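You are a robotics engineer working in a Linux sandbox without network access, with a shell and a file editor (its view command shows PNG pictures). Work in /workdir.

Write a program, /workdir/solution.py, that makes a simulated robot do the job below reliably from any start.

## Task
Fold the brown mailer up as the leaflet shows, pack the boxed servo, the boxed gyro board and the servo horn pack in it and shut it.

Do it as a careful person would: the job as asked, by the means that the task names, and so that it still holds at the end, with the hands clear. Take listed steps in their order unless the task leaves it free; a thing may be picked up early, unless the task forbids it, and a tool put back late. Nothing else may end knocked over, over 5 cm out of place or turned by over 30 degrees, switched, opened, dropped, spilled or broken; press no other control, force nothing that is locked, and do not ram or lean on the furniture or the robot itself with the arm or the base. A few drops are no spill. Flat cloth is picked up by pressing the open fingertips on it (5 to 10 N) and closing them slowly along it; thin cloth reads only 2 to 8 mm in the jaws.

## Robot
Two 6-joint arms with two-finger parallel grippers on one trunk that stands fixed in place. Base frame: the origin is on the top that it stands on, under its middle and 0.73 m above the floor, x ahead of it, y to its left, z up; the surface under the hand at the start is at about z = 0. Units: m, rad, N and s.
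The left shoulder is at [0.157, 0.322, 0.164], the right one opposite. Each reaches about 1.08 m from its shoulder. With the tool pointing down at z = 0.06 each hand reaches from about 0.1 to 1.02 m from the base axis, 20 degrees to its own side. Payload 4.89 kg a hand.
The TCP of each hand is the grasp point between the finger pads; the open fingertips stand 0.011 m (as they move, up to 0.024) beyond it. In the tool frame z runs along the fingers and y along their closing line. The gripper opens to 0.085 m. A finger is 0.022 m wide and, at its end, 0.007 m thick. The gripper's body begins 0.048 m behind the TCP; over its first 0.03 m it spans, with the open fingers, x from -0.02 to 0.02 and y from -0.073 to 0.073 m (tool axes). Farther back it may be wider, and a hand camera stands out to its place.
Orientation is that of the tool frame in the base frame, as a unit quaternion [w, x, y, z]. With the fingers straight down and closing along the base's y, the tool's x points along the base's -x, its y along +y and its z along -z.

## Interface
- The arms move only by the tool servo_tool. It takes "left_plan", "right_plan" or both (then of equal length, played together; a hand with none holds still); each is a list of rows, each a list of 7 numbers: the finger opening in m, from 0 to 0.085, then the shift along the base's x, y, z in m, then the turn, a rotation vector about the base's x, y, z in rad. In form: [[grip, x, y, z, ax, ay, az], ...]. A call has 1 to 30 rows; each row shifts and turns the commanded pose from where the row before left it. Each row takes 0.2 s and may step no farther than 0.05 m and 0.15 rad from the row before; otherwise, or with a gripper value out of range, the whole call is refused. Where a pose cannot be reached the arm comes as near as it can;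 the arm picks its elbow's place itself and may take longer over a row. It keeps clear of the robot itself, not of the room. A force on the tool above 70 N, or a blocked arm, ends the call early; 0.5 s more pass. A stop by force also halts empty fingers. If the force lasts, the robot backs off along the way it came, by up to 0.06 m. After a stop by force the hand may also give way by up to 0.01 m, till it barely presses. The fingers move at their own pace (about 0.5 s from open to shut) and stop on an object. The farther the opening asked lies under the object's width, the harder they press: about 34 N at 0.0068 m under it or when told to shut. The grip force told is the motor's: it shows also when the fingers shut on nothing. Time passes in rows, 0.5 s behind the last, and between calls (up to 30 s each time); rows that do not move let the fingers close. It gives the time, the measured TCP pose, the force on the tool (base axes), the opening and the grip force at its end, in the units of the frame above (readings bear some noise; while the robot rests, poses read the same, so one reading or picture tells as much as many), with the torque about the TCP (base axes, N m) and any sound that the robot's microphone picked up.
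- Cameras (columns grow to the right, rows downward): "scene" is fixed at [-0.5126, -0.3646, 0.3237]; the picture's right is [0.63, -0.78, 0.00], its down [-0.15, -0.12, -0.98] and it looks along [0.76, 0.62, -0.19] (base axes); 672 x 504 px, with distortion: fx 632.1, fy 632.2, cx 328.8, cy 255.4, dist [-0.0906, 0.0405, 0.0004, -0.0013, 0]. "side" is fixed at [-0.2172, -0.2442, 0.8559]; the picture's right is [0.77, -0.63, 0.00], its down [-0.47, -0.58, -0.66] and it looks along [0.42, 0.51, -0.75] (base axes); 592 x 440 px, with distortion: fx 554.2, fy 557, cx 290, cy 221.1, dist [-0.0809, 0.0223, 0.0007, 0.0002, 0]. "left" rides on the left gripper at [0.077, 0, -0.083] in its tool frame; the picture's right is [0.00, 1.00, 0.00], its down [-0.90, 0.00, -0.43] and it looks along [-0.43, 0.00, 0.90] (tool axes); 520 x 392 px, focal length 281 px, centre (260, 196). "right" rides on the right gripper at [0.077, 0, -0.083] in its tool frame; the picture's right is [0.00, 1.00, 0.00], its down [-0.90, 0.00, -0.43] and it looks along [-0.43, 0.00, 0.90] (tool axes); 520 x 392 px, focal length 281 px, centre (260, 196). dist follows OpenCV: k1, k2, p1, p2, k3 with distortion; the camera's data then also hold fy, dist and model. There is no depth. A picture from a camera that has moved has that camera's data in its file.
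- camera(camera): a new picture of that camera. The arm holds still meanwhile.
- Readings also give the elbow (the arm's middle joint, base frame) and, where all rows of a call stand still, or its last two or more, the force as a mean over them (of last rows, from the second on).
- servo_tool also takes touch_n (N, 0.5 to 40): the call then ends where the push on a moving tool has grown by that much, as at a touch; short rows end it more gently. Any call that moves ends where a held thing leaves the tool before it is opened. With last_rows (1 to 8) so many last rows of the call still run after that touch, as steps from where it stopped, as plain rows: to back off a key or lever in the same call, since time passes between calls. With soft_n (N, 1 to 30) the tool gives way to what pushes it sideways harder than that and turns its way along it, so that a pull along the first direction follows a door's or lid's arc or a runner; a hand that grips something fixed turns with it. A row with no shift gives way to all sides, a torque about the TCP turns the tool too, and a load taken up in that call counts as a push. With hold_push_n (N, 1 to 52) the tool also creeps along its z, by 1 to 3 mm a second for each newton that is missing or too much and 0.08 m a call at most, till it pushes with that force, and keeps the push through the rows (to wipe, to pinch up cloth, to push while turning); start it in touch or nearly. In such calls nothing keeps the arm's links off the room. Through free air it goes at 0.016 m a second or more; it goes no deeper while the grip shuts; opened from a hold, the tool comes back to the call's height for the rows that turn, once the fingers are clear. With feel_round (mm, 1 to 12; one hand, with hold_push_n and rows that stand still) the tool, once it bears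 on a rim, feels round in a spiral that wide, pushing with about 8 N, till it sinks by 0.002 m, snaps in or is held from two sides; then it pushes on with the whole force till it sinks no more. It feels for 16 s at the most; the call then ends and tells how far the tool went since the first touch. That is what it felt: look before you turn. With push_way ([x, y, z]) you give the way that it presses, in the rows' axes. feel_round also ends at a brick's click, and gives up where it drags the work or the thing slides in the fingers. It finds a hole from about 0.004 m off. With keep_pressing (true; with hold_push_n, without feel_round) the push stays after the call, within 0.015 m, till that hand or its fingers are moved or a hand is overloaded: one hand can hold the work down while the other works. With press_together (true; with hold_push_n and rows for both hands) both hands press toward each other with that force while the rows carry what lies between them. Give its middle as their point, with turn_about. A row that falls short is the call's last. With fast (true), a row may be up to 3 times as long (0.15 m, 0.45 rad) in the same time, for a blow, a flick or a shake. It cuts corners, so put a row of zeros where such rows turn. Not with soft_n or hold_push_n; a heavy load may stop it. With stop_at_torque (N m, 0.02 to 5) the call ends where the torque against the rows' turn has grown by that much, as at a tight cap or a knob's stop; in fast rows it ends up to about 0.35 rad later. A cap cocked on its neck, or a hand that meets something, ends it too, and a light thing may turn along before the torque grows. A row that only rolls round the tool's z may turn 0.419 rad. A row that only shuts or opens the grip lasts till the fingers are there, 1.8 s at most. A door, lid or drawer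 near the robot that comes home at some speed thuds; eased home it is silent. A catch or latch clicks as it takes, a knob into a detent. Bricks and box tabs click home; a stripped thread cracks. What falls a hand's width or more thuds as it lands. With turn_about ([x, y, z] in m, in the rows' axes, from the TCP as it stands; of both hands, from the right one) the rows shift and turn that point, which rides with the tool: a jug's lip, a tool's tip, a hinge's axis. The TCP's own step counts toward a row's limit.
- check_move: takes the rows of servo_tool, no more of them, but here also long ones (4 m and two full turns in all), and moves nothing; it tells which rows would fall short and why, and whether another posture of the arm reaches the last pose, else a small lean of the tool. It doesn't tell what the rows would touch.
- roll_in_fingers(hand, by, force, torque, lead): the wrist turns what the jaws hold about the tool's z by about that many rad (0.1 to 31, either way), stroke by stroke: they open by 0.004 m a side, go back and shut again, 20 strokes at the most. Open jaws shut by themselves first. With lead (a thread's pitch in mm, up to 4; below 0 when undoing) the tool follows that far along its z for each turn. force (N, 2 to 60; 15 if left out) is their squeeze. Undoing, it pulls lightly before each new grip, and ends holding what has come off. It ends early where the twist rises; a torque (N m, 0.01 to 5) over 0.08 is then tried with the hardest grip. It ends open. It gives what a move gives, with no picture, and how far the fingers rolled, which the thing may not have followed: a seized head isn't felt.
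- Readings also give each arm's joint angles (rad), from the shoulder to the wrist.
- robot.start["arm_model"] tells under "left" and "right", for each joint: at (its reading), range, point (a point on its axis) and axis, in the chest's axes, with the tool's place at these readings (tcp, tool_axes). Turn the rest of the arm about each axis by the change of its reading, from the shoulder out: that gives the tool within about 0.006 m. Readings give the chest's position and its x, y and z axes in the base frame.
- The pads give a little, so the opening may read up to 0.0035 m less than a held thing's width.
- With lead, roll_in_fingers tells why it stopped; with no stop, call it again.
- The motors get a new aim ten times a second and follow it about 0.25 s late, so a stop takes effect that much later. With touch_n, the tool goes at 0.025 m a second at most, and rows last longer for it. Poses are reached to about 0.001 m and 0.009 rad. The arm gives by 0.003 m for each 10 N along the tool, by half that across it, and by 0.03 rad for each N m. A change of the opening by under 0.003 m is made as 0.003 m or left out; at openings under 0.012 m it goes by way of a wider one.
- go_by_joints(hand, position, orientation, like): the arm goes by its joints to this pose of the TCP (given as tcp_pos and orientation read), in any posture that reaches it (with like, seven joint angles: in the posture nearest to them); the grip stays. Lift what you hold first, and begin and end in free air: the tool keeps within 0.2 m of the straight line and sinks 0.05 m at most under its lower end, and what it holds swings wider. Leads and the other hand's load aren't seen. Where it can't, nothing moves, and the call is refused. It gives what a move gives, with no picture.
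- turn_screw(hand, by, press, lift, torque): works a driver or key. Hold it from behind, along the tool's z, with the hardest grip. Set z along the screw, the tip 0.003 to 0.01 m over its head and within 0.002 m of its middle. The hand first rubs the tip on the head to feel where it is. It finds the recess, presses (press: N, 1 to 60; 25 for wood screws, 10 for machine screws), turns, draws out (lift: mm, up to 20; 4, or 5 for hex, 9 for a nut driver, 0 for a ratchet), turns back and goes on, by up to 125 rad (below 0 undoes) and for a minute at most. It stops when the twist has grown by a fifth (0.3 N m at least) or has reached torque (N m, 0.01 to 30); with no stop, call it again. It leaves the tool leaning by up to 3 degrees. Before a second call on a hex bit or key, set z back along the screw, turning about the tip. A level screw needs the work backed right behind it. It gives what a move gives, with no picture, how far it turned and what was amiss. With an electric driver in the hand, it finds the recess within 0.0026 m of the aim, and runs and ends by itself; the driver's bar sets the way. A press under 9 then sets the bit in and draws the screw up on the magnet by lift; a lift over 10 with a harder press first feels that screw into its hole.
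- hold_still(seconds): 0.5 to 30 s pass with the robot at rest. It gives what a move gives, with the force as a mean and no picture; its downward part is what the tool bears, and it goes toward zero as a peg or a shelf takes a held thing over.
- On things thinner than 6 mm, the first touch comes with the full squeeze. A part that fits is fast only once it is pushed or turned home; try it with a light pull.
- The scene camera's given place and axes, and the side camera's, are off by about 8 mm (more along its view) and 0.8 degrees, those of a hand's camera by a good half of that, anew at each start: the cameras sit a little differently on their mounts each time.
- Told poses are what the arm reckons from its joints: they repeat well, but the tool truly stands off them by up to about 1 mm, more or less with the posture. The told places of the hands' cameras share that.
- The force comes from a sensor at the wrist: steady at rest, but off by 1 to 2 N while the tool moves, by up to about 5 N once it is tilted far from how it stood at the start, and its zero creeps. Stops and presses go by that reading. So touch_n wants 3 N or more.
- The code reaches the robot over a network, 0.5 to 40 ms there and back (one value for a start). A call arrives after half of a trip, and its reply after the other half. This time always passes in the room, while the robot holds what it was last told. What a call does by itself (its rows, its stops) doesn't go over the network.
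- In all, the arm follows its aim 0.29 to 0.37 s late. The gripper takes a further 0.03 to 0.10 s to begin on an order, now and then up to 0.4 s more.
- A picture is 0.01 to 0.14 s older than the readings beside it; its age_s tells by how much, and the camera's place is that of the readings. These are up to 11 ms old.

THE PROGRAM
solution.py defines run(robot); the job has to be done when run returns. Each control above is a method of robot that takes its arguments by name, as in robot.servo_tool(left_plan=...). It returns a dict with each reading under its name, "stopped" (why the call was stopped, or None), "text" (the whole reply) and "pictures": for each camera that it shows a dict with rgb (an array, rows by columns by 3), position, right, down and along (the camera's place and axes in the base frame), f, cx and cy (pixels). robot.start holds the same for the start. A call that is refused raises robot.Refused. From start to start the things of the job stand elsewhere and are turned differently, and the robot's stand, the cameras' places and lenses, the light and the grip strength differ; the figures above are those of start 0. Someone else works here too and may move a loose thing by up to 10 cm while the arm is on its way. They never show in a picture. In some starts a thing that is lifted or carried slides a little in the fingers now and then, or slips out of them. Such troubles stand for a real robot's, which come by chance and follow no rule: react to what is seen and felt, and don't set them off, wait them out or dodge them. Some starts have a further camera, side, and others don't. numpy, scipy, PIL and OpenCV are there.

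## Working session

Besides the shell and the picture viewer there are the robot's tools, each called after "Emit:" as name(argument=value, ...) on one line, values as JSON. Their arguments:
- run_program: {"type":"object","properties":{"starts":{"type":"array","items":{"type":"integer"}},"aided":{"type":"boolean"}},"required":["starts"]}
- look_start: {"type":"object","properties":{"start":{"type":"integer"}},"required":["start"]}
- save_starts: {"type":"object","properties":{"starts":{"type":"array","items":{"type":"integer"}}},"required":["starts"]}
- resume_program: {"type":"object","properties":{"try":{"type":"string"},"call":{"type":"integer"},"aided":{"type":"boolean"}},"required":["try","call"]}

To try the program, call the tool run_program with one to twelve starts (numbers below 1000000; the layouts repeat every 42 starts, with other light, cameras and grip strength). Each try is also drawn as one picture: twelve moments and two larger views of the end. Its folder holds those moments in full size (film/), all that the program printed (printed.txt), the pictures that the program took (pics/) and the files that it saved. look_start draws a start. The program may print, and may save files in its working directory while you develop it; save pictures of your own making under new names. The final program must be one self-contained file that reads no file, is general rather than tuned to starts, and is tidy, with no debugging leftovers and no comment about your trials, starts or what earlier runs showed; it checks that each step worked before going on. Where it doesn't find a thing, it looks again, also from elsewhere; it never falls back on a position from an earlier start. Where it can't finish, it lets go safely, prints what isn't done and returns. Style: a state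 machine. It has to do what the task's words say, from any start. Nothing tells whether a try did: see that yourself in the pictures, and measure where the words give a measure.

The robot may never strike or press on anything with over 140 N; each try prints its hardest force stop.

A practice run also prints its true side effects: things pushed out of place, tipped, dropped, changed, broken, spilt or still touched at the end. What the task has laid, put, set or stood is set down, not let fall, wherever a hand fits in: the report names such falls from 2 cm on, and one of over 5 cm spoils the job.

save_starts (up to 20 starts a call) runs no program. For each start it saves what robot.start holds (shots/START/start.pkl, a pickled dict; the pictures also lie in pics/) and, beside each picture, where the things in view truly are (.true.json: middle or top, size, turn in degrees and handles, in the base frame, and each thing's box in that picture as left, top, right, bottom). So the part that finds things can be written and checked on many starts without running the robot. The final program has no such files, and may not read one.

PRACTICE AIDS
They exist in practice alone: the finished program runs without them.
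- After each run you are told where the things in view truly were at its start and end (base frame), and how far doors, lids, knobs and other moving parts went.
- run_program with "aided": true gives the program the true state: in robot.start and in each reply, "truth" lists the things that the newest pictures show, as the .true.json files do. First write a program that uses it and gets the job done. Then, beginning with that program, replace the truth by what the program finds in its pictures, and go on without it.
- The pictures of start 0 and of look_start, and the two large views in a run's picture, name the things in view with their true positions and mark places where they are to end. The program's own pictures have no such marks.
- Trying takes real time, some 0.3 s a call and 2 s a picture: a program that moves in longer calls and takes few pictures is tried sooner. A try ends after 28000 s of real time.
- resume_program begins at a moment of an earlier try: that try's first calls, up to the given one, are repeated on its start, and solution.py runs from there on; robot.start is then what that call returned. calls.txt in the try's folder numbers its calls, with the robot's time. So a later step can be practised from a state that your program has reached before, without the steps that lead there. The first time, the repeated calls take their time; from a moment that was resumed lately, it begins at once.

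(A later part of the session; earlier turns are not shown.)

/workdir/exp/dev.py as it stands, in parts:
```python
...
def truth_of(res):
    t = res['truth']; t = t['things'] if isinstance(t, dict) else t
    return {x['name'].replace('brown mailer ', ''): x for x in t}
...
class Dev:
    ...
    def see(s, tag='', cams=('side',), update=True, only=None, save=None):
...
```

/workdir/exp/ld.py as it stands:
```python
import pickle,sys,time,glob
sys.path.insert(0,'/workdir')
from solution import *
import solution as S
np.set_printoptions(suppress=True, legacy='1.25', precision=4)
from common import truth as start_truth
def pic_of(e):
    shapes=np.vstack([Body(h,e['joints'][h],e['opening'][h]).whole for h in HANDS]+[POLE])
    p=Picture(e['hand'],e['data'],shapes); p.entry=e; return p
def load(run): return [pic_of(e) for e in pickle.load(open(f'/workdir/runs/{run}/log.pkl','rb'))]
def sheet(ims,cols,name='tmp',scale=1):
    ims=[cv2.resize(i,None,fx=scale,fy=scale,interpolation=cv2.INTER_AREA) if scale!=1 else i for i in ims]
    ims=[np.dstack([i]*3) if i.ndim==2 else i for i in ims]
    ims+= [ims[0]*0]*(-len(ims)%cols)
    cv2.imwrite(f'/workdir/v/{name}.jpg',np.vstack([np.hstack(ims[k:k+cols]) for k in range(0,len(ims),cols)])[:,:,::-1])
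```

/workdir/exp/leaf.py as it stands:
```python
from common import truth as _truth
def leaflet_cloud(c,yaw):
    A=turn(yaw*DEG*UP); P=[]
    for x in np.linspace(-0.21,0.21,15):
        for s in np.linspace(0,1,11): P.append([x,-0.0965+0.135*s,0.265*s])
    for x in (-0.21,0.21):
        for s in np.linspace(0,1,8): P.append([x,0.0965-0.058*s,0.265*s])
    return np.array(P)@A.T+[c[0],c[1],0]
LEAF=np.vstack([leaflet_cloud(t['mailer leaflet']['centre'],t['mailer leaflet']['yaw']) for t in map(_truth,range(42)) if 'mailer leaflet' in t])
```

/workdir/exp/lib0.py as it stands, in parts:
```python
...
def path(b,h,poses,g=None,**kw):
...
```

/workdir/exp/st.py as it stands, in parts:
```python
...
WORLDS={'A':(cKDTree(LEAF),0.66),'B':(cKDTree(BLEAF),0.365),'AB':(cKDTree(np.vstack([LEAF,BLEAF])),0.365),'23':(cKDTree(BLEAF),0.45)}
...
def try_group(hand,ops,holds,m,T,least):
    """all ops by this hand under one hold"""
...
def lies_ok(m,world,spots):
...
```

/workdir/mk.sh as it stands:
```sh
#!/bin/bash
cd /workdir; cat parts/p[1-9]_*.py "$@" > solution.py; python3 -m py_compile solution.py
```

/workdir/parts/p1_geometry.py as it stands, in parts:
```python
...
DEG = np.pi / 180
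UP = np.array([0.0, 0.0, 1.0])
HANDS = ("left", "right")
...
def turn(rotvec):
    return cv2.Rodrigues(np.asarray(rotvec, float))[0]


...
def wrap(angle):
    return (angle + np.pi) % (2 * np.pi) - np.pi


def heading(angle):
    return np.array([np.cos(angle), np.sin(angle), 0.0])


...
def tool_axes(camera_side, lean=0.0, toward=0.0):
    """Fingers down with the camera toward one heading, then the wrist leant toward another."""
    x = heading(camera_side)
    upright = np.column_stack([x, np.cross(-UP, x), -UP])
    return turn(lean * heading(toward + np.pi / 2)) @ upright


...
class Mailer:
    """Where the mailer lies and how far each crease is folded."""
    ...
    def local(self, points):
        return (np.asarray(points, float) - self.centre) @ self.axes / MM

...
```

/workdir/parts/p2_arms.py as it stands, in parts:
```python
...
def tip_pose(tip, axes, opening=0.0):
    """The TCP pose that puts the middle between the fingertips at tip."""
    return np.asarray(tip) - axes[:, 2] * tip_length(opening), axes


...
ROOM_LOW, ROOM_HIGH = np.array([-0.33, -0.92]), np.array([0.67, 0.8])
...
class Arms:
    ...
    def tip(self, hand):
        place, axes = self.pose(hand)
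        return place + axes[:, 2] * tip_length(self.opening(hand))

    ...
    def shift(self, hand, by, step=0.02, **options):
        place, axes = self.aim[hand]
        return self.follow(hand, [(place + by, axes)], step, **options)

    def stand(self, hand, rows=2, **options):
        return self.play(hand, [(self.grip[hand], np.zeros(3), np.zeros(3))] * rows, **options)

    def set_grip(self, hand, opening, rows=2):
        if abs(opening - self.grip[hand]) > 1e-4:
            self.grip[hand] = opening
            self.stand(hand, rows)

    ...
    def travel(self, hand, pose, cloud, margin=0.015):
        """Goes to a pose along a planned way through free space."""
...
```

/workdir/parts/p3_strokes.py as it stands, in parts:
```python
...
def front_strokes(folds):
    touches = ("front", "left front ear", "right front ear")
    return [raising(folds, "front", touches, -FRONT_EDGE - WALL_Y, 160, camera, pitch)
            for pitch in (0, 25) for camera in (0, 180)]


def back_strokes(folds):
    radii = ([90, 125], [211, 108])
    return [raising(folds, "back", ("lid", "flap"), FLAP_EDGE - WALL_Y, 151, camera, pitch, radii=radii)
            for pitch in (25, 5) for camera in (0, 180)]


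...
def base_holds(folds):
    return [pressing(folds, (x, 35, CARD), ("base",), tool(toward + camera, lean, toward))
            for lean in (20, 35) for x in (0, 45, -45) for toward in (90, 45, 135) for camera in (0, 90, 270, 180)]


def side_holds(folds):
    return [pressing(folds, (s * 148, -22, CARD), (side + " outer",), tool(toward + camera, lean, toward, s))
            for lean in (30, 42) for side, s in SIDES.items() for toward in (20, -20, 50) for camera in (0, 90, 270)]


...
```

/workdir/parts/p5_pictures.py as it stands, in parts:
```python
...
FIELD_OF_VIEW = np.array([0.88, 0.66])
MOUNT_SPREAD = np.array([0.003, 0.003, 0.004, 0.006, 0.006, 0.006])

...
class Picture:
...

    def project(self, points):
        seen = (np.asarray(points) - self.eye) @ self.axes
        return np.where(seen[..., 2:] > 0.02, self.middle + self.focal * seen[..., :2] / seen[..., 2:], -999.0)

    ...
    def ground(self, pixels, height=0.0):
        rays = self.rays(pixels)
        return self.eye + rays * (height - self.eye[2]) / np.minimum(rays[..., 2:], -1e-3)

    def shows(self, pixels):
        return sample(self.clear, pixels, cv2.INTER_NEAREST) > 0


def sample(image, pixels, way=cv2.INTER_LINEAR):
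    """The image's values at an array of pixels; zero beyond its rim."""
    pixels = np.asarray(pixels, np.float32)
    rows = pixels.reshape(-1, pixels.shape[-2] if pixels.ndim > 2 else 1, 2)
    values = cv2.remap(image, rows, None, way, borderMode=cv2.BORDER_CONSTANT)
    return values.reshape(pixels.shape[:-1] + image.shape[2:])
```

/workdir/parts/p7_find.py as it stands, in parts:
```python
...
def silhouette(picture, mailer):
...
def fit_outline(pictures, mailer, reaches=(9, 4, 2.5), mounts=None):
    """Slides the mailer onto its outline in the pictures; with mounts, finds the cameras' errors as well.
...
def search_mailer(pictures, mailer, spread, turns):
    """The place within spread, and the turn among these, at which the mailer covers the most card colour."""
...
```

View /workdir/v/tmp.jpg

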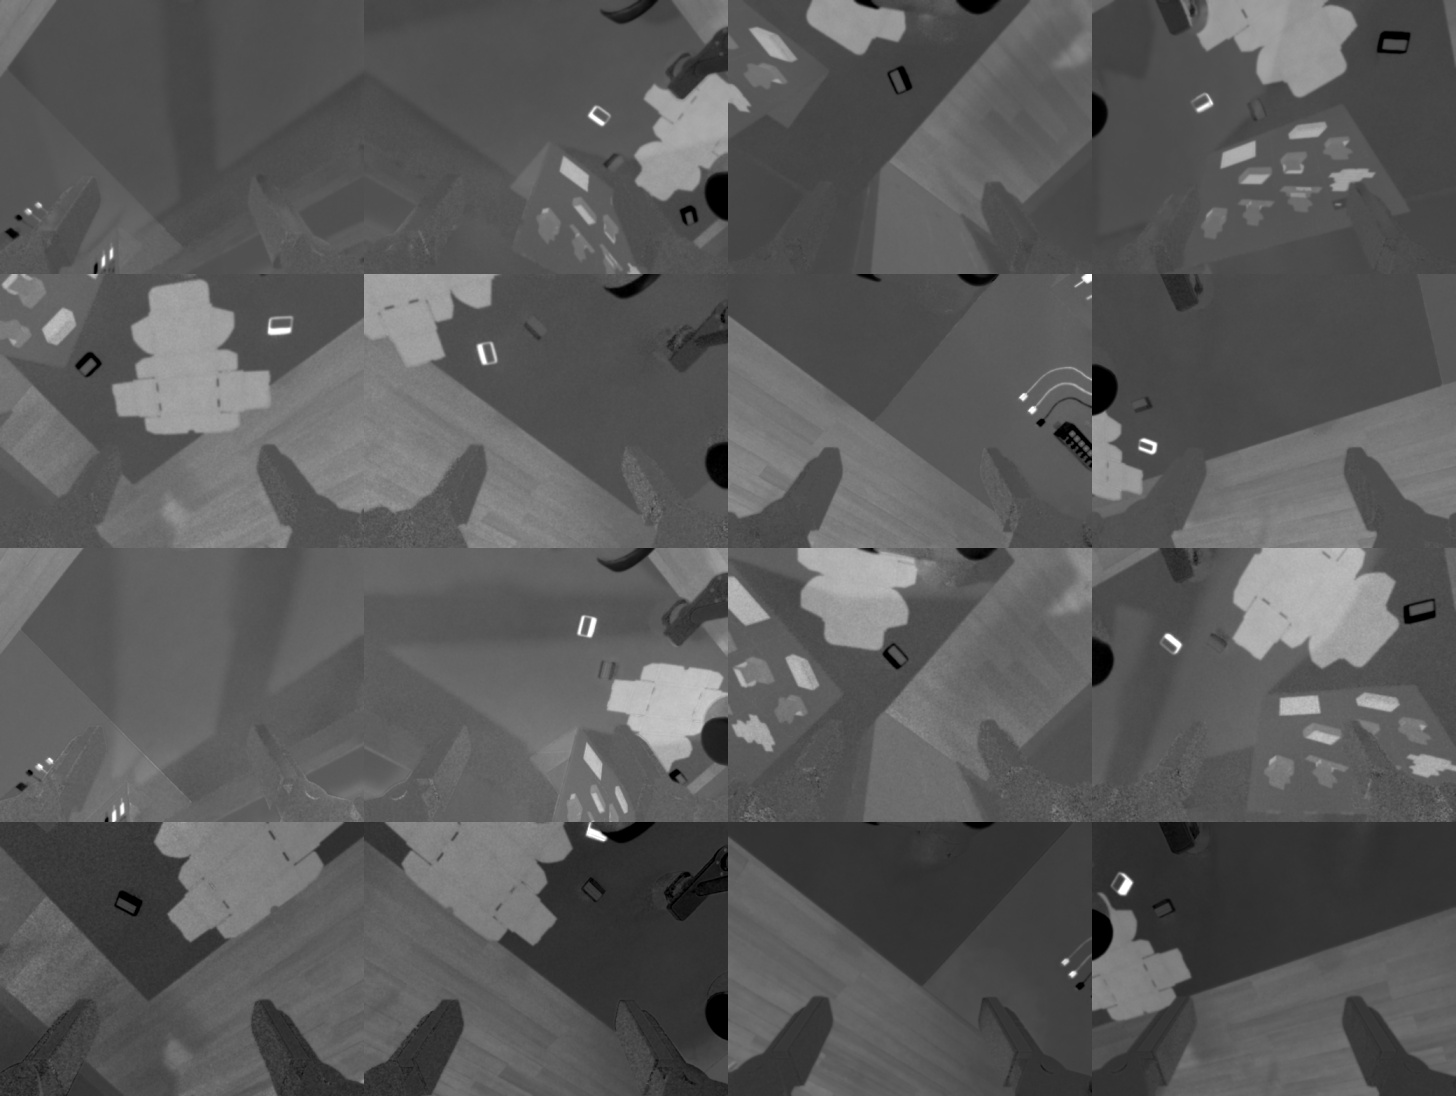

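```bash
cd /workdir; python3 - <<'E'
s=open('/workdir/parts/p5_pictures.py').read()
s=s.replace('''    def project(self, points):''','''    def balance(self, grey):
        """Sets how warm and how green each pixel is beside the table's grey."""
        red, green, blue = np.moveaxis(self.shade - grey, 2, 0)
        self.warm, self.green = np.float32(red - blue), np.float32(green - (red + blue) / 2)
        self.card = self.warm / CARD_WARMTH

    def project(self, points):''')
s=s.replace("MOUNT_SPREAD =","CARD_WARMTH = 0.48\nMOUNT_SPREAD =")
open('/workdir/parts/p5_pictures.py','w').write(s)
E
cat > parts/p6_room.py <<'E'


# ---------------------------------------------------------------- the table and what stands on it

def table_grey(pictures):
    """The table's colour in these pictures of one camera: the least warm of the common colours before the robot."""
    shades = []
    for picture in pictures:
        spots = picture.ground(picture.pixels[::4, ::4])
        near = (np.abs(spots[..., 0] - 0.18) < 0.16) & (np.abs(spots[..., 1]) < 0.48) & (picture.clear[::4, ::4] > 0)
        shades.append(picture.shade[::4, ::4][near])
    shades = np.vstack(shades)
    shades -= shades.mean(1, keepdims=True)
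    warmth = shades[:, 0] - shades[:, 2]
    return np.median(shades[np.abs(warmth - np.percentile(warmth, 15)) < 0.12], axis=0)


def table_bounds(pictures, mailer):
    """The corners of the table top, within the arms' room: it ends where the warmer floor shows."""
    xs, ys = (np.arange(low, high, 0.005) for low, high in zip(ROOM_LOW, ROOM_HIGH))
    grid = np.dstack([*np.meshgrid(xs, ys, indexing="ij"), np.zeros((len(xs), len(ys)))])
    floor, seen = np.zeros(grid.shape[:2]), np.zeros(grid.shape[:2])
    for picture in pictures:
        pixels = picture.project(grid)
        shown = picture.shows(pixels) & (sample(cv2.dilate(silhouette(picture, mailer), np.ones((9, 9))), pixels) == 0)
        floor += shown * (sample(cv2.GaussianBlur(picture.warm, (0, 0), 1), pixels) > FLOOR_WARMTH)
        seen += shown

    def ends(places, floor, seen, middle):
        gone = (seen.sum(1) > 15) & (floor.sum(1) > 0.6 * seen.sum(1))
        return max([places[0], *places[gone & (places < -middle)]]), min([places[-1], *places[gone & (places > middle)]])

    back, front = ends(xs - 0.12, floor[:, np.abs(ys) < 0.45], seen[:, np.abs(ys) < 0.45], 0.15)
    rows = (xs > 0.05) & (xs < min(front + 0.1, 0.35))
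    right, left = ends(ys, floor[rows].T, seen[rows].T, 0.45)
    return np.array([max(back + 0.12, TABLE_BACK), right]), np.array([front + 0.12, left])


def texture(picture):
    grey = picture.shade.mean(2)
    return grey - cv2.GaussianBlur(grey, (0, 0), 2.5)


def standing_points(first, second):
    """Points on things that stand up from the table, from two pictures taken a little apart."""
    here, there = texture(first), texture(second)
    corners = np.float32([[100, 100], [400, 100], [400, 300], [100, 300]])

    def mean(image):
        return cv2.blur(image, (11, 11))

    def likeness(height):
        warp = cv2.getPerspectiveTransform(np.float32(second.project(first.ground(corners, height))), corners)
        moved, clear = (cv2.warpPerspective(image, warp, here.shape[::-1]) for image in (there, second.clear))
        both = cv2.erode(first.clear * clear, np.ones((11, 11)))
        return both * mean(here * moved) / np.sqrt((mean(here ** 2) + GRAIN ** 2) * (mean(moved ** 2) + GRAIN ** 2))

    heights = first.eye[2] * (1 - 1 / np.arange(0.92, 2.3, 0.025))
    scores = np.array([likeness(height) for height in heights])
    best, top = scores.argmax(0), scores.max(0)
    rival = np.where(np.abs(np.arange(len(heights))[:, None, None] - best) > 3, scores, 0).max(0)
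    standing = (top > 0.7) & (top > rival + 0.15) & (heights[best] > 0.035) & (best < len(heights) - 1)
    return first.ground(first.pixels[standing], heights[best[standing], None])


def obstacle_cloud(points):
    """Thins the points out, drops strays, and carries each down to the table; low ones get a skirt."""
    cells, counts = np.unique(np.round(points / 0.015), axis=0, return_counts=True)
    cells = cells[counts >= 8] * 0.015
    if len(cells):
        cells = cells[cKDTree(cells).query_ball_point(cells, 0.04, return_length=True) >= 8]
    columns = [cells * [1, 1, share] for share in np.linspace(0, 1, 14)]
    skirts = [cells[cells[:, 2] < 0.05] * [1, 1, 0] + 0.022 * heading(angle) for angle in np.arange(8) * np.pi / 4]
    return np.unique(np.round(np.vstack(columns + skirts + [FAR_AWAY]) / 0.0075), axis=0) * 0.0075


# ---------------------------------------------------------------- the boxed parts

# Each part's size, and the test for its colour by a pixel's warmth and green.
PARTS = {
    "servo horn pack": ((0.050, 0.036, 0.017), lambda warm, green: warm > 0.8),
    "boxed gyro board": ((0.054, 0.038, 0.017), lambda warm, green: (green > 0.17) & (warm < 0.2 + green / 2) & (warm > -0.5)),
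    "boxed servo": ((0.058, 0.042, 0.020), lambda warm, green: (warm < -0.4) & (green < 0.25)),
}
BOX_CORNERS = np.array([(x, y, z) for x in (-0.5, 0, 0.5) for y in (-0.5, 0, 0.5) for z in (0.0, 1.0)])
BEARINGS = np.array([heading(angle)[:2] for angle in np.arange(24) * np.pi / 12])


class Part:
    """Where a boxed part lies: the middle of its underside and the heading of its length."""

    def __init__(self, name, centre, yaw):
        self.name, self.centre, self.yaw = name, np.array(centre, float), float(yaw)
        self.size = np.array(PARTS[name][0])

    def cloud(self):
        return self.centre + (BOX_CORNERS * self.size) @ turn(self.yaw * UP).T


def find_parts(picture, name, floor=0.0):
    """Every patch of this part's colour that has its shape, as (misfit in metres, part)."""
    size, coloured = PARTS[name]
    mask = np.uint8(coloured(picture.warm, picture.green) & (picture.shade.max(2) > np.log(22)))
    mask = cv2.morphologyEx(mask, cv2.MORPH_OPEN, np.ones((2, 2)))
    scale = picture.focal / (picture.eye[2] - floor)
    count, labels = cv2.connectedComponents(cv2.dilate(mask, np.ones((int(0.022 * scale) | 1,) * 2)))
    found = []
    for label in range(1, count):
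        pixels = picture.pixels[(labels == label) & (mask > 0)]
        if not 0.0002 < len(pixels) / scale ** 2 < 0.008 or not picture.shows(pixels[:, None] + 3 * BEARINGS[::6]).all():
            continue
        extent = (pixels @ BEARINGS.T).max(0)

        def misses(values):
            corners = picture.project(Part(name, (*values[:2], floor), values[2]).cloud())
            return np.append((corners @ BEARINGS.T).max(0) + values[3] - extent, 2 * values[3])

        middle = picture.ground(pixels.mean(0), floor + size[2])
        fit = min((least_squares(misses, [*middle[:2], yaw, 0.0], x_scale=[0.01, 0.01, 0.3, 3]) for yaw in (0, 0.8, 1.6, 2.4)),
                  key=lambda result: result.cost)
        far = np.linalg.norm(middle - picture.eye)
        found.append((np.sqrt(np.mean(fit.fun ** 2)) * far / picture.focal, Part(name, (*fit.x[:2], floor), fit.x[2])))
    return found
E
python3 - <<'E'
s=open('/workdir/parts/p6_room.py').read()
s=s.replace("def table_grey","FLOOR_WARMTH = 0.14\nTABLE_BACK = -0.05\nGRAIN = 0.02\nFAR_AWAY = np.array([[9.0, 9.0, 9.0]])\n\n\ndef table_grey",1)
open('/workdir/parts/p6_room.py','w').write(s)
E
./mk.sh; cd exp; cat > r3.py <<'E'
from ld import *
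def leaflet_cloud(c,yaw):
    A=turn(yaw*DEG*UP); P=[[x,-0.0965+0.135*s,0.265*s] for x in np.linspace(-0.21,0.21,60) for s in np.linspace(0,1,40)]
    return np.array(P)@A.T+[c[0],c[1],0]
for r in sys.argv[1:]:
    ps=load(r); tr=start_truth(int(r.split('start')[1])%42); M=Mailer(tr['brown mailer']['centre'],tr['brown mailer']['yaw']*DEG)
    for h in HANDS:
        g=table_grey([p for p in ps if p.hand==h])
        for p in ps:
            if p.hand==h: p.balance(g)
    t=time.time()
    P=np.vstack([p.ground(p.pixels[::4,::4])[(p.card[::4,::4]>0.8)&(p.clear[::4,::4]>0)] for p in ps[::2]])
    m=search_mailer(ps[::2],Mailer(np.median(P,0),0),0.16,range(0,360,6)); t1=time.time()-t
    e=lambda m:(M.local(m.centre)[:2].round(1),round(wrap(m.yaw-M.yaw)/DEG,1))
    m1,sh=fit_outline(ps,m); mounts={h:np.zeros(6) for h in HANDS}; m2,sh2=fit_outline(ps,m1,(4,2.5,2.5),mounts)
    print(r,round(t1,1),e(m),e(m1),round(sh,2),e(m2),round(sh2,2),{h:(v*1000).round(1) for h,v in mounts.items()},round(time.time()-t,1))
    print('  per picture',[(p.hand[0],*e(k),round(s,2)) for p in ps for k,s in [fit_outline([p],m2)] if s>0])
    print('  table',table_bounds(ps[::2],m2))
    for n in PARTS:
        o=[(round(f*1000,1),((q.centre-tr[n]['centre'])[:2]*1000).round(0).tolist(),round(wrap(2*(q.yaw-tr[n]['yaw']*DEG))/2/DEG)) for p in ps[::2] for f,q in find_parts(p,n)]
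        print('  ',n[-5:],o)
    t=time.time(); O=obstacle_cloud(np.vstack([standing_points(a,b) for a,b in zip(ps[::2],ps[1::2])]))
    if 'mailer leaflet' in tr:
        L=leaflet_cloud(tr['mailer leaflet']['centre'],tr['mailer leaflet']['yaw']); print('  leaflet uncovered',np.percentile(cKDTree(O).query(L)[0],[50,90,100]))
        O=O[cKDTree(L[:,:2]).query(O[:,:2])[0]>0.04]
    print('  obst',len(O),np.unique((O[:,:2]*10).round()/10,axis=0).tolist(),round(time.time()-t,1))
E
python3 r3.py 045_start32 045_start31 045_start19 045_start47
```

```text
045_start32 4.4 (array([6.9, 6.6]), 3.0) (array([1., 7.]), -0.1) 0.64 (array([-0.4,  0.7]), 0.3) 0.97 {'left': array([-0.1, -4.1,  2.1,  7.2,  1.6, -0.8]), 'right': array([ 0.6,  0. ,  3.1,  1. , -1.9, -0.4])} 5.0
  per picture [('r', array([-0.6,  0.8]), 0.2, 0.96), ('r', array([0.2, 0.6]), 0.3, 0.97), ('l', array([-0.6,  1. ]), 0.3, 1.0), ('l', array([-0.8,  0.4]), 0.3, 1.0), ('l', array([-0.3,  0.8]), 0.2, 0.96), ('l', array([-0.3,  0.6]), 0.3, 0.94)]
  table (array([-0.05, -0.92]), array([0.665, 0.575]))
    pack [(7.4, [324.0, -1153.0], 13), (5.2, [10.0, 2.0], -7), (6.2, [11.0, 4.0], 4)]
   board [(4.9, [2.0, -7.0], -2), (1.1, [2.0, 1.0], 0)]
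   servo [(6.0, [-12.0, 9.0], -1), (1.3, [1.0, 0.0], -1)]
  leaflet uncovered [0.0086 0.0204 0.076 ]
  obst 839 [[-0.1, -0.0], [0.6, -0.8], [0.6, -0.7], [0.6, -0.5], [0.6, -0.4], [0.6, -0.3], [0.7, -0.8], [0.7, -0.4], [0.7, 0.6], [0.7, 0.7], [9.0, 9.0]] 2.8
045_start31 5.3 (array([16.7,  1.8]), -1.0) (array([10.6,  3.1]), -0.0) 0.62 (array([4.6, 2.1]), 0.2) 0.86 {'left': array([-1.7, -1.3, -1.6,  3.6, -7. ,  3.1]), 'right': array([-2.2,  0.7, -2.4, -3. , -5.7, -4.3])} 5.8
  per picture [('r', array([4.3, 2.1]), 0.1, 0.91), ('r', array([4.5, 2. ]), 0.1, 0.88), ('r', array([5.8, 0.3]), 1.0, 0.83), ('r', array([5.3, 1.4]), 0.7, 0.75), ('l', array([4.3, 2.1]), -0.2, 1.0), ('l', array([5.3, 2.2]), 0.3, 0.83)]
  table (array([-0.05, -0.92]), array([0.47, 0.8 ]))
    pack [(6.2, [10.0, -4.0], -3), (6.4, [8.0, -3.0], -1), (6.1, [-232.0, 1213.0], 28), (2.0, [5.0, 5.0], -1)]
   board [(5.7, [11.0, 3.0], 1), (4.4, [7.0, 8.0], 15)]
   servo [(1.7, [6.0, 5.0], 2), (11.5, [44.0, 1749.0], -7)]
  obst 2294 [[-0.2, 0.6], [-0.2, 0.7], [-0.2, 0.8], [-0.1, -0.8], [-0.1, -0.7], [-0.1, -0.0], [-0.1, 0.6], [-0.1, 0.7], [-0.1, 0.8], [0.0, -0.9], [-0.0, -0.8], [-0.0, -0.7], [0.0, 1.0], [0.0, 1.1], [0.1, -0.9], [0.1, -0.8], [0.1, 1.0], [0.1, 1.1], [0.1, 1.2], [0.2, 1.0], [0.2, 1.1], [0.2, 1.2], [9.0, 9.0]] 2.6
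045_start19 4.4 (array([ 2.1, -2.7]), -2.0) (array([2.7, 0.6]), 0.5) 0.61 (array([-0.1, -1.3]), 0.2) 0.96 {'left': array([-0.7, -1.1, -4.4,  3.1, -1.1,  1.9]), 'right': array([ 3.6,  0.5,  1. , -2.1,  5. ,  1. ])} 4.9
  per picture [('r', array([ 0.9, -2.5]), 0.3, 0.99), ('r', array([ 0. , -0.4]), 0.1, 0.92), ('l', array([-0.7, -1.1]), 0.2, 0.99), ('l', array([-0.2, -1.3]), 0.1, 0.99), ('l', array([ 0.7, -1.8]), 0.2, 1.0), ('l', array([-1.1, -1. ]), 0.2, 0.95)]
  table (array([-0.05, -0.92]), array([0.665, 0.575]))
    pack [(1.6, [-2.0, 3.0], 2), (5.4, [-2.0, 9.0], -6)]
   board [(0.8, [-2.0, 5.0], 1), (4.5, [-0.0, 7.0], -8)]
   servo [(4.5, [2.0, -2.0], -19), (6.0, [5.0, -5.0], -23)]
  leaflet uncovered [0.0087 0.0392 0.1013]
  obst 423 [[-0.1, 0.0], [0.6, 0.0], [0.6, 0.1], [0.6, 0.5], [0.7, -0.8], [0.7, -0.7], [0.7, 0.7], [0.8, 0.7], [9.0, 9.0]] 2.6
045_start47 4.7 (array([-6.5,  1.4]), 1.0) (array([-3.3,  2.9]), -0.9) 0.57 (array([-0.1,  0.8]), -0.2) 0.92 {'left': array([-1. ,  0.4,  1.5, -3.2, -0.8,  1.8]), 'right': array([ 2.5, -1.2, 11.8, -3.7,  4.4, -0.6])} 5.2
  per picture [('r', array([-0.2,  0.6]), -0.3, 0.9), ('r', array([0. , 0.9]), -0.3, 0.89), ('r', array([-0.2,  0.3]), -0.1, 0.94), ('r', array([-0.1,  1.1]), -0.1, 0.88), ('l', array([0.3, 0.3]), -0.0, 0.95), ('l', array([0. , 1.1]), -0.2, 0.98)]
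  table (array([-0.05, -0.87]), array([0.42, 0.8 ]))
    pack [(7.5, [34.0, 1253.0], -35), (6.1, [6.0, 6.0], 7)]
   board [(1.1, [1.0, 2.0], 0), (1.4, [2.0, 1.0], 0)]
   servo [(4.5, [3.0, 6.0], -12), (12.7, [-81.0, 1779.0], 51)]
  obst 143 [[-0.1, -0.0], [9.0, 9.0]] 3.2
```

```bash
cd /workdir/exp; cat > r4.py <<'E'
from ld import *
ims=[]
for r in sys.argv[1:]:
    ps=load(r); tr=start_truth(int(r.split('start')[1])%42)
    for h in HANDS:
        g=table_grey([p for p in ps if p.hand==h])
        for p in ps:
            if p.hand==h: p.balance(g)
    for n in PARTS:
        k=0
        for p in ps[::2]:
            uv=p.project(np.array(tr[n]['centre']))
            if uv.min()>25 and uv[0]<495 and uv[1]<367 and p.shows(uv[None])[0] and k<2:
                k+=1;u,v=uv.astype(int); sl=np.s_[v-25:v+25,u-25:u+25]
                m=PARTS[n][1](p.warm,p.green)
                ims+=[cv2.resize(i,None,fx=3,fy=3,interpolation=cv2.INTER_NEAREST) for i in (p.rgb[sl],np.clip(128+100*p.warm[sl],0,255).astype(np.uint8),np.clip(128+300*p.green[sl],0,255).astype(np.uint8),m[sl].astype(np.uint8)*255)]
sheet(ims,8)
E
python3 r4.py 045_start32 045_start31 045_start19 045_start47
```

```text
(no output)
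```

View /workdir/v/tmp.jpg

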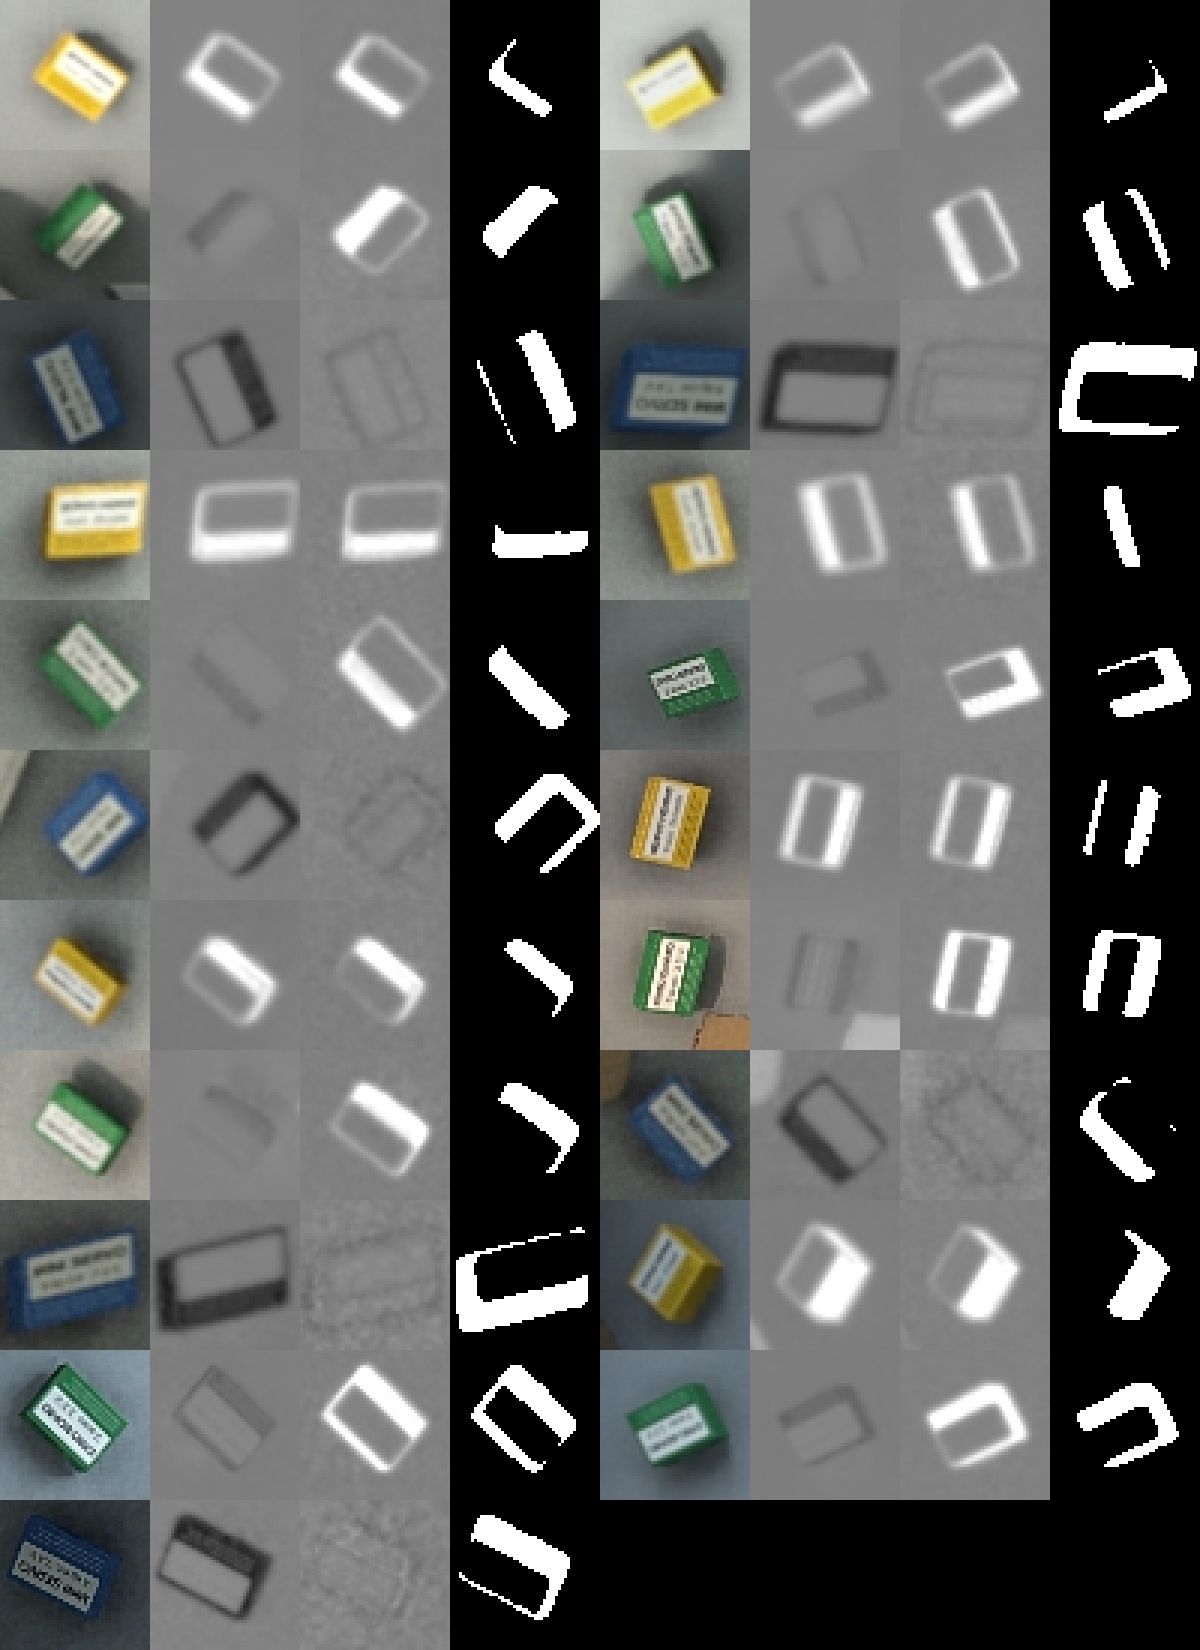

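```bash
cd /workdir; python3 - <<'E'
s=open('/workdir/parts/p6_room.py').read()
a=s.index("# Each part's size"); b=s.index("BOX_CORNERS =")
s=s[:a]+'''# Each part's size, and its range of hues in degrees (warm is 0, green 90).
PARTS = {
    "servo horn pack": ((0.050, 0.036, 0.017), (33, 66)),
    "boxed gyro board": ((0.054, 0.038, 0.017), (70, 135)),
    "boxed servo": ((0.058, 0.042, 0.020), (150, 220)),
}
'''+s[b:]
a=s.index("    size, coloured = PARTS"); b=s.index("        extent = (pixels")
s=s[:a]+'''    size, (first_hue, last_hue) = PARTS[name]
    strength, hue = cv2.cartToPolar(picture.warm, 3 * picture.green, angleInDegrees=True)
    strength *= (hue > first_hue) & (hue < last_hue) & (picture.shade.max(2) > np.log(20))
    count, labels = cv2.connectedComponents(np.uint8(strength > 0.17))
    scale = picture.focal / (picture.eye[2] - floor)
    areas = np.bincount(labels[strength > 0.45], minlength=count) / scale ** 2
    found = []
    for label in np.flatnonzero((areas > 0.0002) & (areas < 0.008)):
        pixels = picture.pixels[labels == label]
        if not picture.shows(pixels[:, None] + 2 * BEARINGS[::6]).all():
            continue
'''+s[b:]
open('/workdir/parts/p6_room.py','w').write(s)
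E
./mk.sh; cd exp; sed -i 's/^    t=time.time(); O=.*/    continue/' r3.py; python3 r3.py 045_start32 045_start31 045_start19 045_start47 | grep -E "pack|board|servo"
cat > fm.py <<'E'
# feasibility maps, parallel
import sys; sys.path[:0]=['/workdir','/workdir/exp']
from st import *
from multiprocessing import Pool
def ops_for(what):
    if what=='front': f={}; return f,[front_strokes(f)],base_holds(f),[(-40,-135),(40,-135)]
    if what=='back': f={'front':88}; return f,[back_strokes(f)],side_holds(f),[(-40,305),(40,305),(148,0),(-148,0)]
def one(a):
    world,what,x,y,yaw=a; f,ops,holds,spots=OPS; m=Mailer((x,y),yaw*DEG,f)
    if not lies_ok(m,world,spots): return a,None
    return a,{h:try_group(h,ops,holds,m,WORLDS[world][0],0.004) for h in HANDS}
world,what=sys.argv[1:3]; OPS=ops_for(what)
xs=np.arange(0.1,0.46,0.05); ys=np.arange(-0.5,0.31,0.1); yaws=range(0,360,20); t=time.time()
R=dict(Pool(2).map(one,[(world,what,round(x,2),round(y,2),yaw) for x in xs for y in ys for yaw in yaws],chunksize=8))
pickle.dump(R,open(f'/tmp/fm_{world}_{what}.pkl','wb')); print(time.time()-t)
print('x\\y  '+' '.join(f'{y:<18.2f}' for y in ys[::-1]))
for x in xs[::-1]:
    row=[]
    for y in ys[::-1]:
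        s=''
        for yaw in yaws:
            r=R[(world,what,round(x,2),round(y,2),yaw)]
            if r is None: s+=' '; continue
            v={h:(q[0] if q else -1) for h,q in r.items()}; h=max(v,key=v.get)
            s+='.' if v[h]<0 else (h[0].upper() if v[h]>0.012 else h[0])
        row.append(s)
    print(f'{x:.2f} '+'|'.join(row))
E
export OMP_NUM_THREADS=1 OPENBLAS_NUM_THREADS=1; timeout 550 python3 fm.py A front
```

```text
    pack [(7.1, [315.0, -1173.0], 34), (1.3, [-1.0, -1.0], -2), (1.2, [-2.0, -3.0], 4)]
   board [(1.1, [-0.0, -1.0], -1)]
   servo [(1.0, [-0.0, -0.0], -1), (1.0, [-1.0, -1.0], -1)]
    pack [(4.5, [2.0, -1.0], -14), (5.2, [7.0, -4.0], -2), (6.4, [-14.0, 13.0], -2), (8.5, [-228.0, 1238.0], -59), (1.1, [1.0, 2.0], 0)]
   board [(1.2, [-1.0, 1.0], 2), (1.2, [2.0, 3.0], 0)]
   servo [(0.5, [3.0, 5.0], 2), (10.9, [44.0, 1746.0], -38)]
    pack [(0.7, [-2.0, 0.0], 2), (2.2, [-3.0, 3.0], -4)]
   board [(0.7, [-2.0, 1.0], 1), (1.0, [-3.0, 0.0], -2)]
   servo [(1.2, [-2.0, -1.0], 4), (1.0, [-2.0, -2.0], -1)]
    pack [(9.3, [38.0, 1279.0], -52), (5.0, [0.0, 3.0], 10)]
   board [(0.7, [1.0, -1.0], 1), (0.8, [-0.0, -0.0], 0)]
   servo [(0.8, [-1.0, 2.0], 1), (12.0, [-81.0, 1774.0], 43)]
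100.70454955101013
x\y  0.30               0.20               0.10               -0.00              -0.10              -0.20              -0.30              -0.40              -0.50             
0.45                   |                  |                  |                  |                  |                  |        ...       |  R.............. |RRR..............R
0.40                   |                  |                  |                  |                  |                  |        ...       |  r.......L...... |RRrr............RR
0.35                   |                  |                  |                  |                  |                  |       ...L       | rRR.....l....... |RRr.............rR
0.30                   |                  |                  |                  |                  |                  |     ....LL       | ................ |Rr...............R
0.25                   |                  |                  |                  |                  |      .           | .  .......  ..   |................  |..................
0.20     ..            |    ..            |    ..            |    ..            |    ..            |.   Rrl. L        |..  l......  .    |..................|..................
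0.15   .....           |   Rr.R           |   rrRl           |   rrll           |   RLllL          |.  LLlL...  .    .|...............  .|..................|..................
0.10 ............    ..|...RRR......    ..|.rRRrRR.....    ..|..Rr..lL....    ..|...LLlLLl....   ..|...lLLL.......  ..|..................|..................|..................
```

```bash
cd /workdir; cat > exp/h2.py <<'E'
def run(robot):
    d = Dev(robot); a = d.arms; d.see(cams=('left', 'right', 'side', 'scene'))
    roof = np.array([(x, y, z) for x in np.arange(0.46, 0.7, 0.04) for y in np.arange(0.14, 0.6, 0.04) for z in (0.1, 0.27)])
    for h in HANDS: a.shift(h, (0.42 - a.aim[h][0][2]) * UP, 0.045)
    a.travel('left', (np.array([0.4, 0.55, 0.42]), tool_axes(np.pi)), roof); h = 'right'
    def pose():
        t = {}
        for c in ('right', 'side'): t.update(truth_of(robot.camera(camera=c)))
        for k, off, s in (('back wall', -0.0565, 0), ('lid', -0.1196, 0), ('front wall', 0.0565, np.pi), ('tuck flap', -0.2291, 0)):
            if k in t:
                ax = np.array(t[k]['axis']); yaw = np.arctan2(ax[1], ax[0]) + s
                d.m = Mailer(np.array(t[k]['pivot']) + turn(yaw * UP)[:, 1] * off, yaw); return
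        print('unseen')
    for spot, w, force, step, by in (((0, 200), 0, 8, 0.01, (0.05, -0.1)), ((0, 30), 0, 4, 0.01, (0.1, -0.05)), ((0, 30), 0.045, 8, 0.01, (0.0, -0.1)),
                                     ((0, 180), 0.045, 16, 0.01, (0.1, 0.05)), ((0, 180), 0, 8, 0.03, (-0.1, -0.05)), ((0, 180), 0, 8, 0.004, (0.1, 0.0)),
                                     ((-125, 0), 0, 8, 0.01, (0.07, -0.07)), ((0, -88), 0, 8, 0.01, (0.1, 0.03)), ((0, 255), 0, 8, 0.01, (0.1, 0)), ((-190, 0), 0, 3, 0.01, (0.0, -0.1))):
        pose(); m0 = d.m; P = m0.world([*spot, 3]); ax = tool_axes(np.pi * 0.8)
        a.set_grip(h, w, 3)
        try: a.travel(h, tip_pose(P + 0.03 * UP, ax, w), np.vstack([roof, d.m.cloud()]), 0.01)
        except Trouble as e: print(e); continue
        a.shift(h, -0.022 * UP); a.shift(h, -0.02 * UP, 0.004, touch_n=3); a.stand(h, 8, hold_push_n=force); t0 = a.tip(h); f0 = a.force(h)
        a.shift(h, np.array([*by, 0]) / 2, step, hold_push_n=force); f1 = a.force(h); a.shift(h, np.array([*by, 0]) / 2, step, hold_push_n=force); t1 = a.tip(h); f2 = a.force(h)
        a.shift(h, 0.1 * UP, 0.03); pose(); m1 = d.m; s0 = m0.local(t0)
        print('DRAG', spot, w, force, step, 'hand', ((t1 - t0) @ m0.axes * 1000)[:2].round(1), 'spot', ((m1.world(s0) - t0) @ m0.axes * 1000)[:2].round(1), 'turn', round(wrap(m1.yaw - m0.yaw) / DEG, 1), 'F', f0.round(1), f1.round(1), f2.round(1), m1.centre[:2].round(2), round(m1.yaw / DEG))
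E
./mk.sh exp/dev.py exp/h2.py
```

```text
(no output)
```

Emit:
run_program(starts=[25], aided=true)

```text
start 25: the program ran to its end; ended at 140 s after 120 calls; force stops 0; side effects: none; picture: runs/046_start25/film.png
truly, at the start (base frame, m): brown mailer middle [0.071, 0.176, 0.002], turned -129.0 degrees; boxed servo middle [0.296, 0.523, 0.01], turned 15.0 degrees; brown mailer inside top [0.074, 0.174, 0.003], turned -129.0 degrees; boxed gyro board middle [0.067, -0.081, 0.009], turned 113.0 degrees; servo horn pack middle [0.319, -0.098, 0.009], turned 125.0 degrees; light switch rocker middle [0.734, 0.45, 0.463], turned to 7.0 degrees (shut -7.0, open 7.0); mailer leaflet middle [0.519, 0.357, 0.133], turned -87.0 degrees; brown mailer tuck flap middle [0.271, 0.014, 0.002], turned to -0.0 degrees (shut 90.0, open 0.0); door lever middle [0.772, 0.861, 0.291], turned to -0.0 degrees (shut 0.0, open 40.0); brown mailer left lid wing middle [0.273, 0.148, 0.002], turned to 0.0 degrees (shut 90.0, open 0.0); brown mailer lid middle [0.207, 0.066, 0.002], turned to -0.0 degrees (shut 90.0, open 0.0); brown mailer right lid wing middle [0.141, -0.016, 0.002], turned to 0.0 degrees (shut 90.0, open 0.0); brown mailer left back ear middle [0.211, 0.211, 0.002], turned to 0.0 degrees (shut 90.0, open 0.0); brown mailer back wall middle [0.14, 0.121, 0.002], turned to -0.0 degrees (shut 90.0, open 0.0)
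truly, at the end (base frame, m): brown mailer middle [0.34, -0.028, 0.002], turned -132.0 degrees; boxed servo middle [0.296, 0.523, 0.01], turned 15.0 degrees; brown mailer inside top [0.343, -0.031, 0.003], turned -132.0 degrees; boxed gyro board middle [0.151, -0.189, 0.009], turned 138.0 degrees; servo horn pack middle [0.46, -0.282, 0.009], turned 105.0 degrees; brown mailer left wall top middle [0.448, 0.09, 0.002], turned to 0.2 degrees (shut 90.0, open 0.0); brown mailer left outer wall middle [0.424, 0.064, 0.002], turned to -0.0 degrees (shut 90.0, open 0.0); brown mailer left back ear middle [0.482, -0.002, 0.002], turned to 0.4 degrees (shut 90.0, open 0.0); brown mailer left inner wall middle [0.471, 0.115, 0.002], turned to 0.1 degrees (shut 90.0, open 0.0); brown mailer left front ear middle [0.354, 0.115, 0.002], turned to 0.2 degrees (shut 90.0, open 0.0); brown mailer left lid wing middle [0.54, -0.069, 0.002], turned to 0.4 degrees (shut 90.0, open 0.0); brown mailer back wall middle [0.405, -0.088, 0.002], turned to 0.0 degrees (shut 90.0, open 0.0); brown mailer front wall middle [0.275, 0.031, 0.002], turned to 0.0 degrees (shut 90.0, open 0.0); brown mailer lid middle [0.469, -0.146, 0.002], turned to 0.0 degrees (shut 90.0, open 0.0); brown mailer right back ear middle [0.327, -0.172, 0.002], turned to 0.3 degrees (shut 90.0, open 0.0); brown mailer tuck flap middle [0.53, -0.202, 0.002], turned to -0.0 degrees (shut 90.0, open 0.0)
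truly, parts that move: light switch rocker turns from -7 (shut) to 7 (open) degrees: 7 at the start, 7 to 7 on the way, 7 at the end; brown mailer tuck flap turns from 90 (shut) to 0 (open) degrees: -0 at the start, -0 to 0.4 on the way, -0 at the end; door lever turns from 0 (shut) to 40 (open) degrees: -0 at the start, -0 to -0 on the way, -0 at the end; brown mailer left lid wing turns from 90 (shut) to 0 (open) degrees: 0 at the start, 0 to 0.4 on the way, 0.4 at the end; brown mailer lid turns from 90 (shut) to 0 (open) degrees: -0 at the start, -0 to -0 on the way, 0 at the end; brown mailer right lid wing turns from 90 (shut) to 0 (open) degrees: 0 at the start, 0 to 0.6 on the way, 0.6 at the end; brown mailer left back ear turns from 90 (shut) to 0 (open) degrees: 0 at the start, 0 to 0.4 on the way, 0.4 at the end; brown mailer back wall turns from 90 (shut) to 0 (open) degrees: -0 at the start, -0 to -0 on the way, 0 at the end
SEE  ([0.071, 0.176, 0.002], -129.0) 0 
DRAG (0, 200) 0 8 0.01 hand [ 45.1 100.6] spot [31.5 78.2] turn -3.2 F [-1.1 -2.   8.6] [-1.3  3.   7.4] [-2.3  3.1  8.5] [0.12 0.11] -132
DRAG (0, 30) 0 4 0.01 hand [-29.4 107.6] spot [-13.2  21.2] turn -1.6 F [ 0.  -0.3  3.7] [-1.1  1.3  1.6] [-1.5  1.1  3.5] [0.14 0.11] -134
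DRAG (0, 30) 0.045 8 0.01 hand [71.  68.5] spot [29.1 39. ] turn 0.0 F [-1.4 -1.9  8.8] [-0.9  3.5  7.5] [-1.6  3.3  8.4] [0.15 0.06] -134
DRAG (0, 180) 0.045 16 0.01 hand [-104.5   36.9] spot [-78.8  30.4] turn 2.4 F [-2.9 -2.6 17.5] [-5.9 -1.4 15. ] [-5.9 -2.1 15.1] [0.22 0.09] -131
DRAG (0, 180) 0 8 0.03 hand [101.1 -41.4] spot [ 67.6 -25.5] turn -6.5 F [-1.6 -1.3  8.7] [3.  1.3 6.5] [ 3.3  2.  10.1] [0.17 0.07] -138
DRAG (0, 180) 0 8 0.004 hand [-73.2  65.8] spot [-59.4  51. ] turn 4.1 F [-1.8 -1.3  9.3] [-3.1 -0.3  7.5] [-4.2 -0.1  7.8] [0.24 0.06] -134
DRAG (-125, 0) 0 8 0.01 hand [ 1.9 98.2] spot [-1.9 58.6] turn -5.7 F [-1.2 -2.   7.8] [-3.9  3.5  9.3] [-3.5  3.1  8.8] [0.28 0.03] -139
DRAG (0, -88) 0 8 0.01 hand [-94.4  42. ] spot [-40.   11.1] turn -2.9 F [-1.1 -1.9  7.8] [-3.8 -1.8  9. ] [-4.2 -2.3  9.3] [0.31 0.05] -142
DRAG (0, 255) 0 8 0.01 hand [-78.4  61.2] spot [-54.4  42.9] turn 12.6 F [-1.7 -0.5  6.4] [-3.1  1.1  6.5] [-3.7  0.8  7.1] [0.34 0.01] -130
DRAG (-190, 0) 0 3 0.01 hand [75.8 64.3] spot [29.7 30.7] turn -2.4 F [-0.7 -0.7  3.1] [-0.5  1.4  2.6] [0.  1.9 3.1] [ 0.34 -0.03] -132
```

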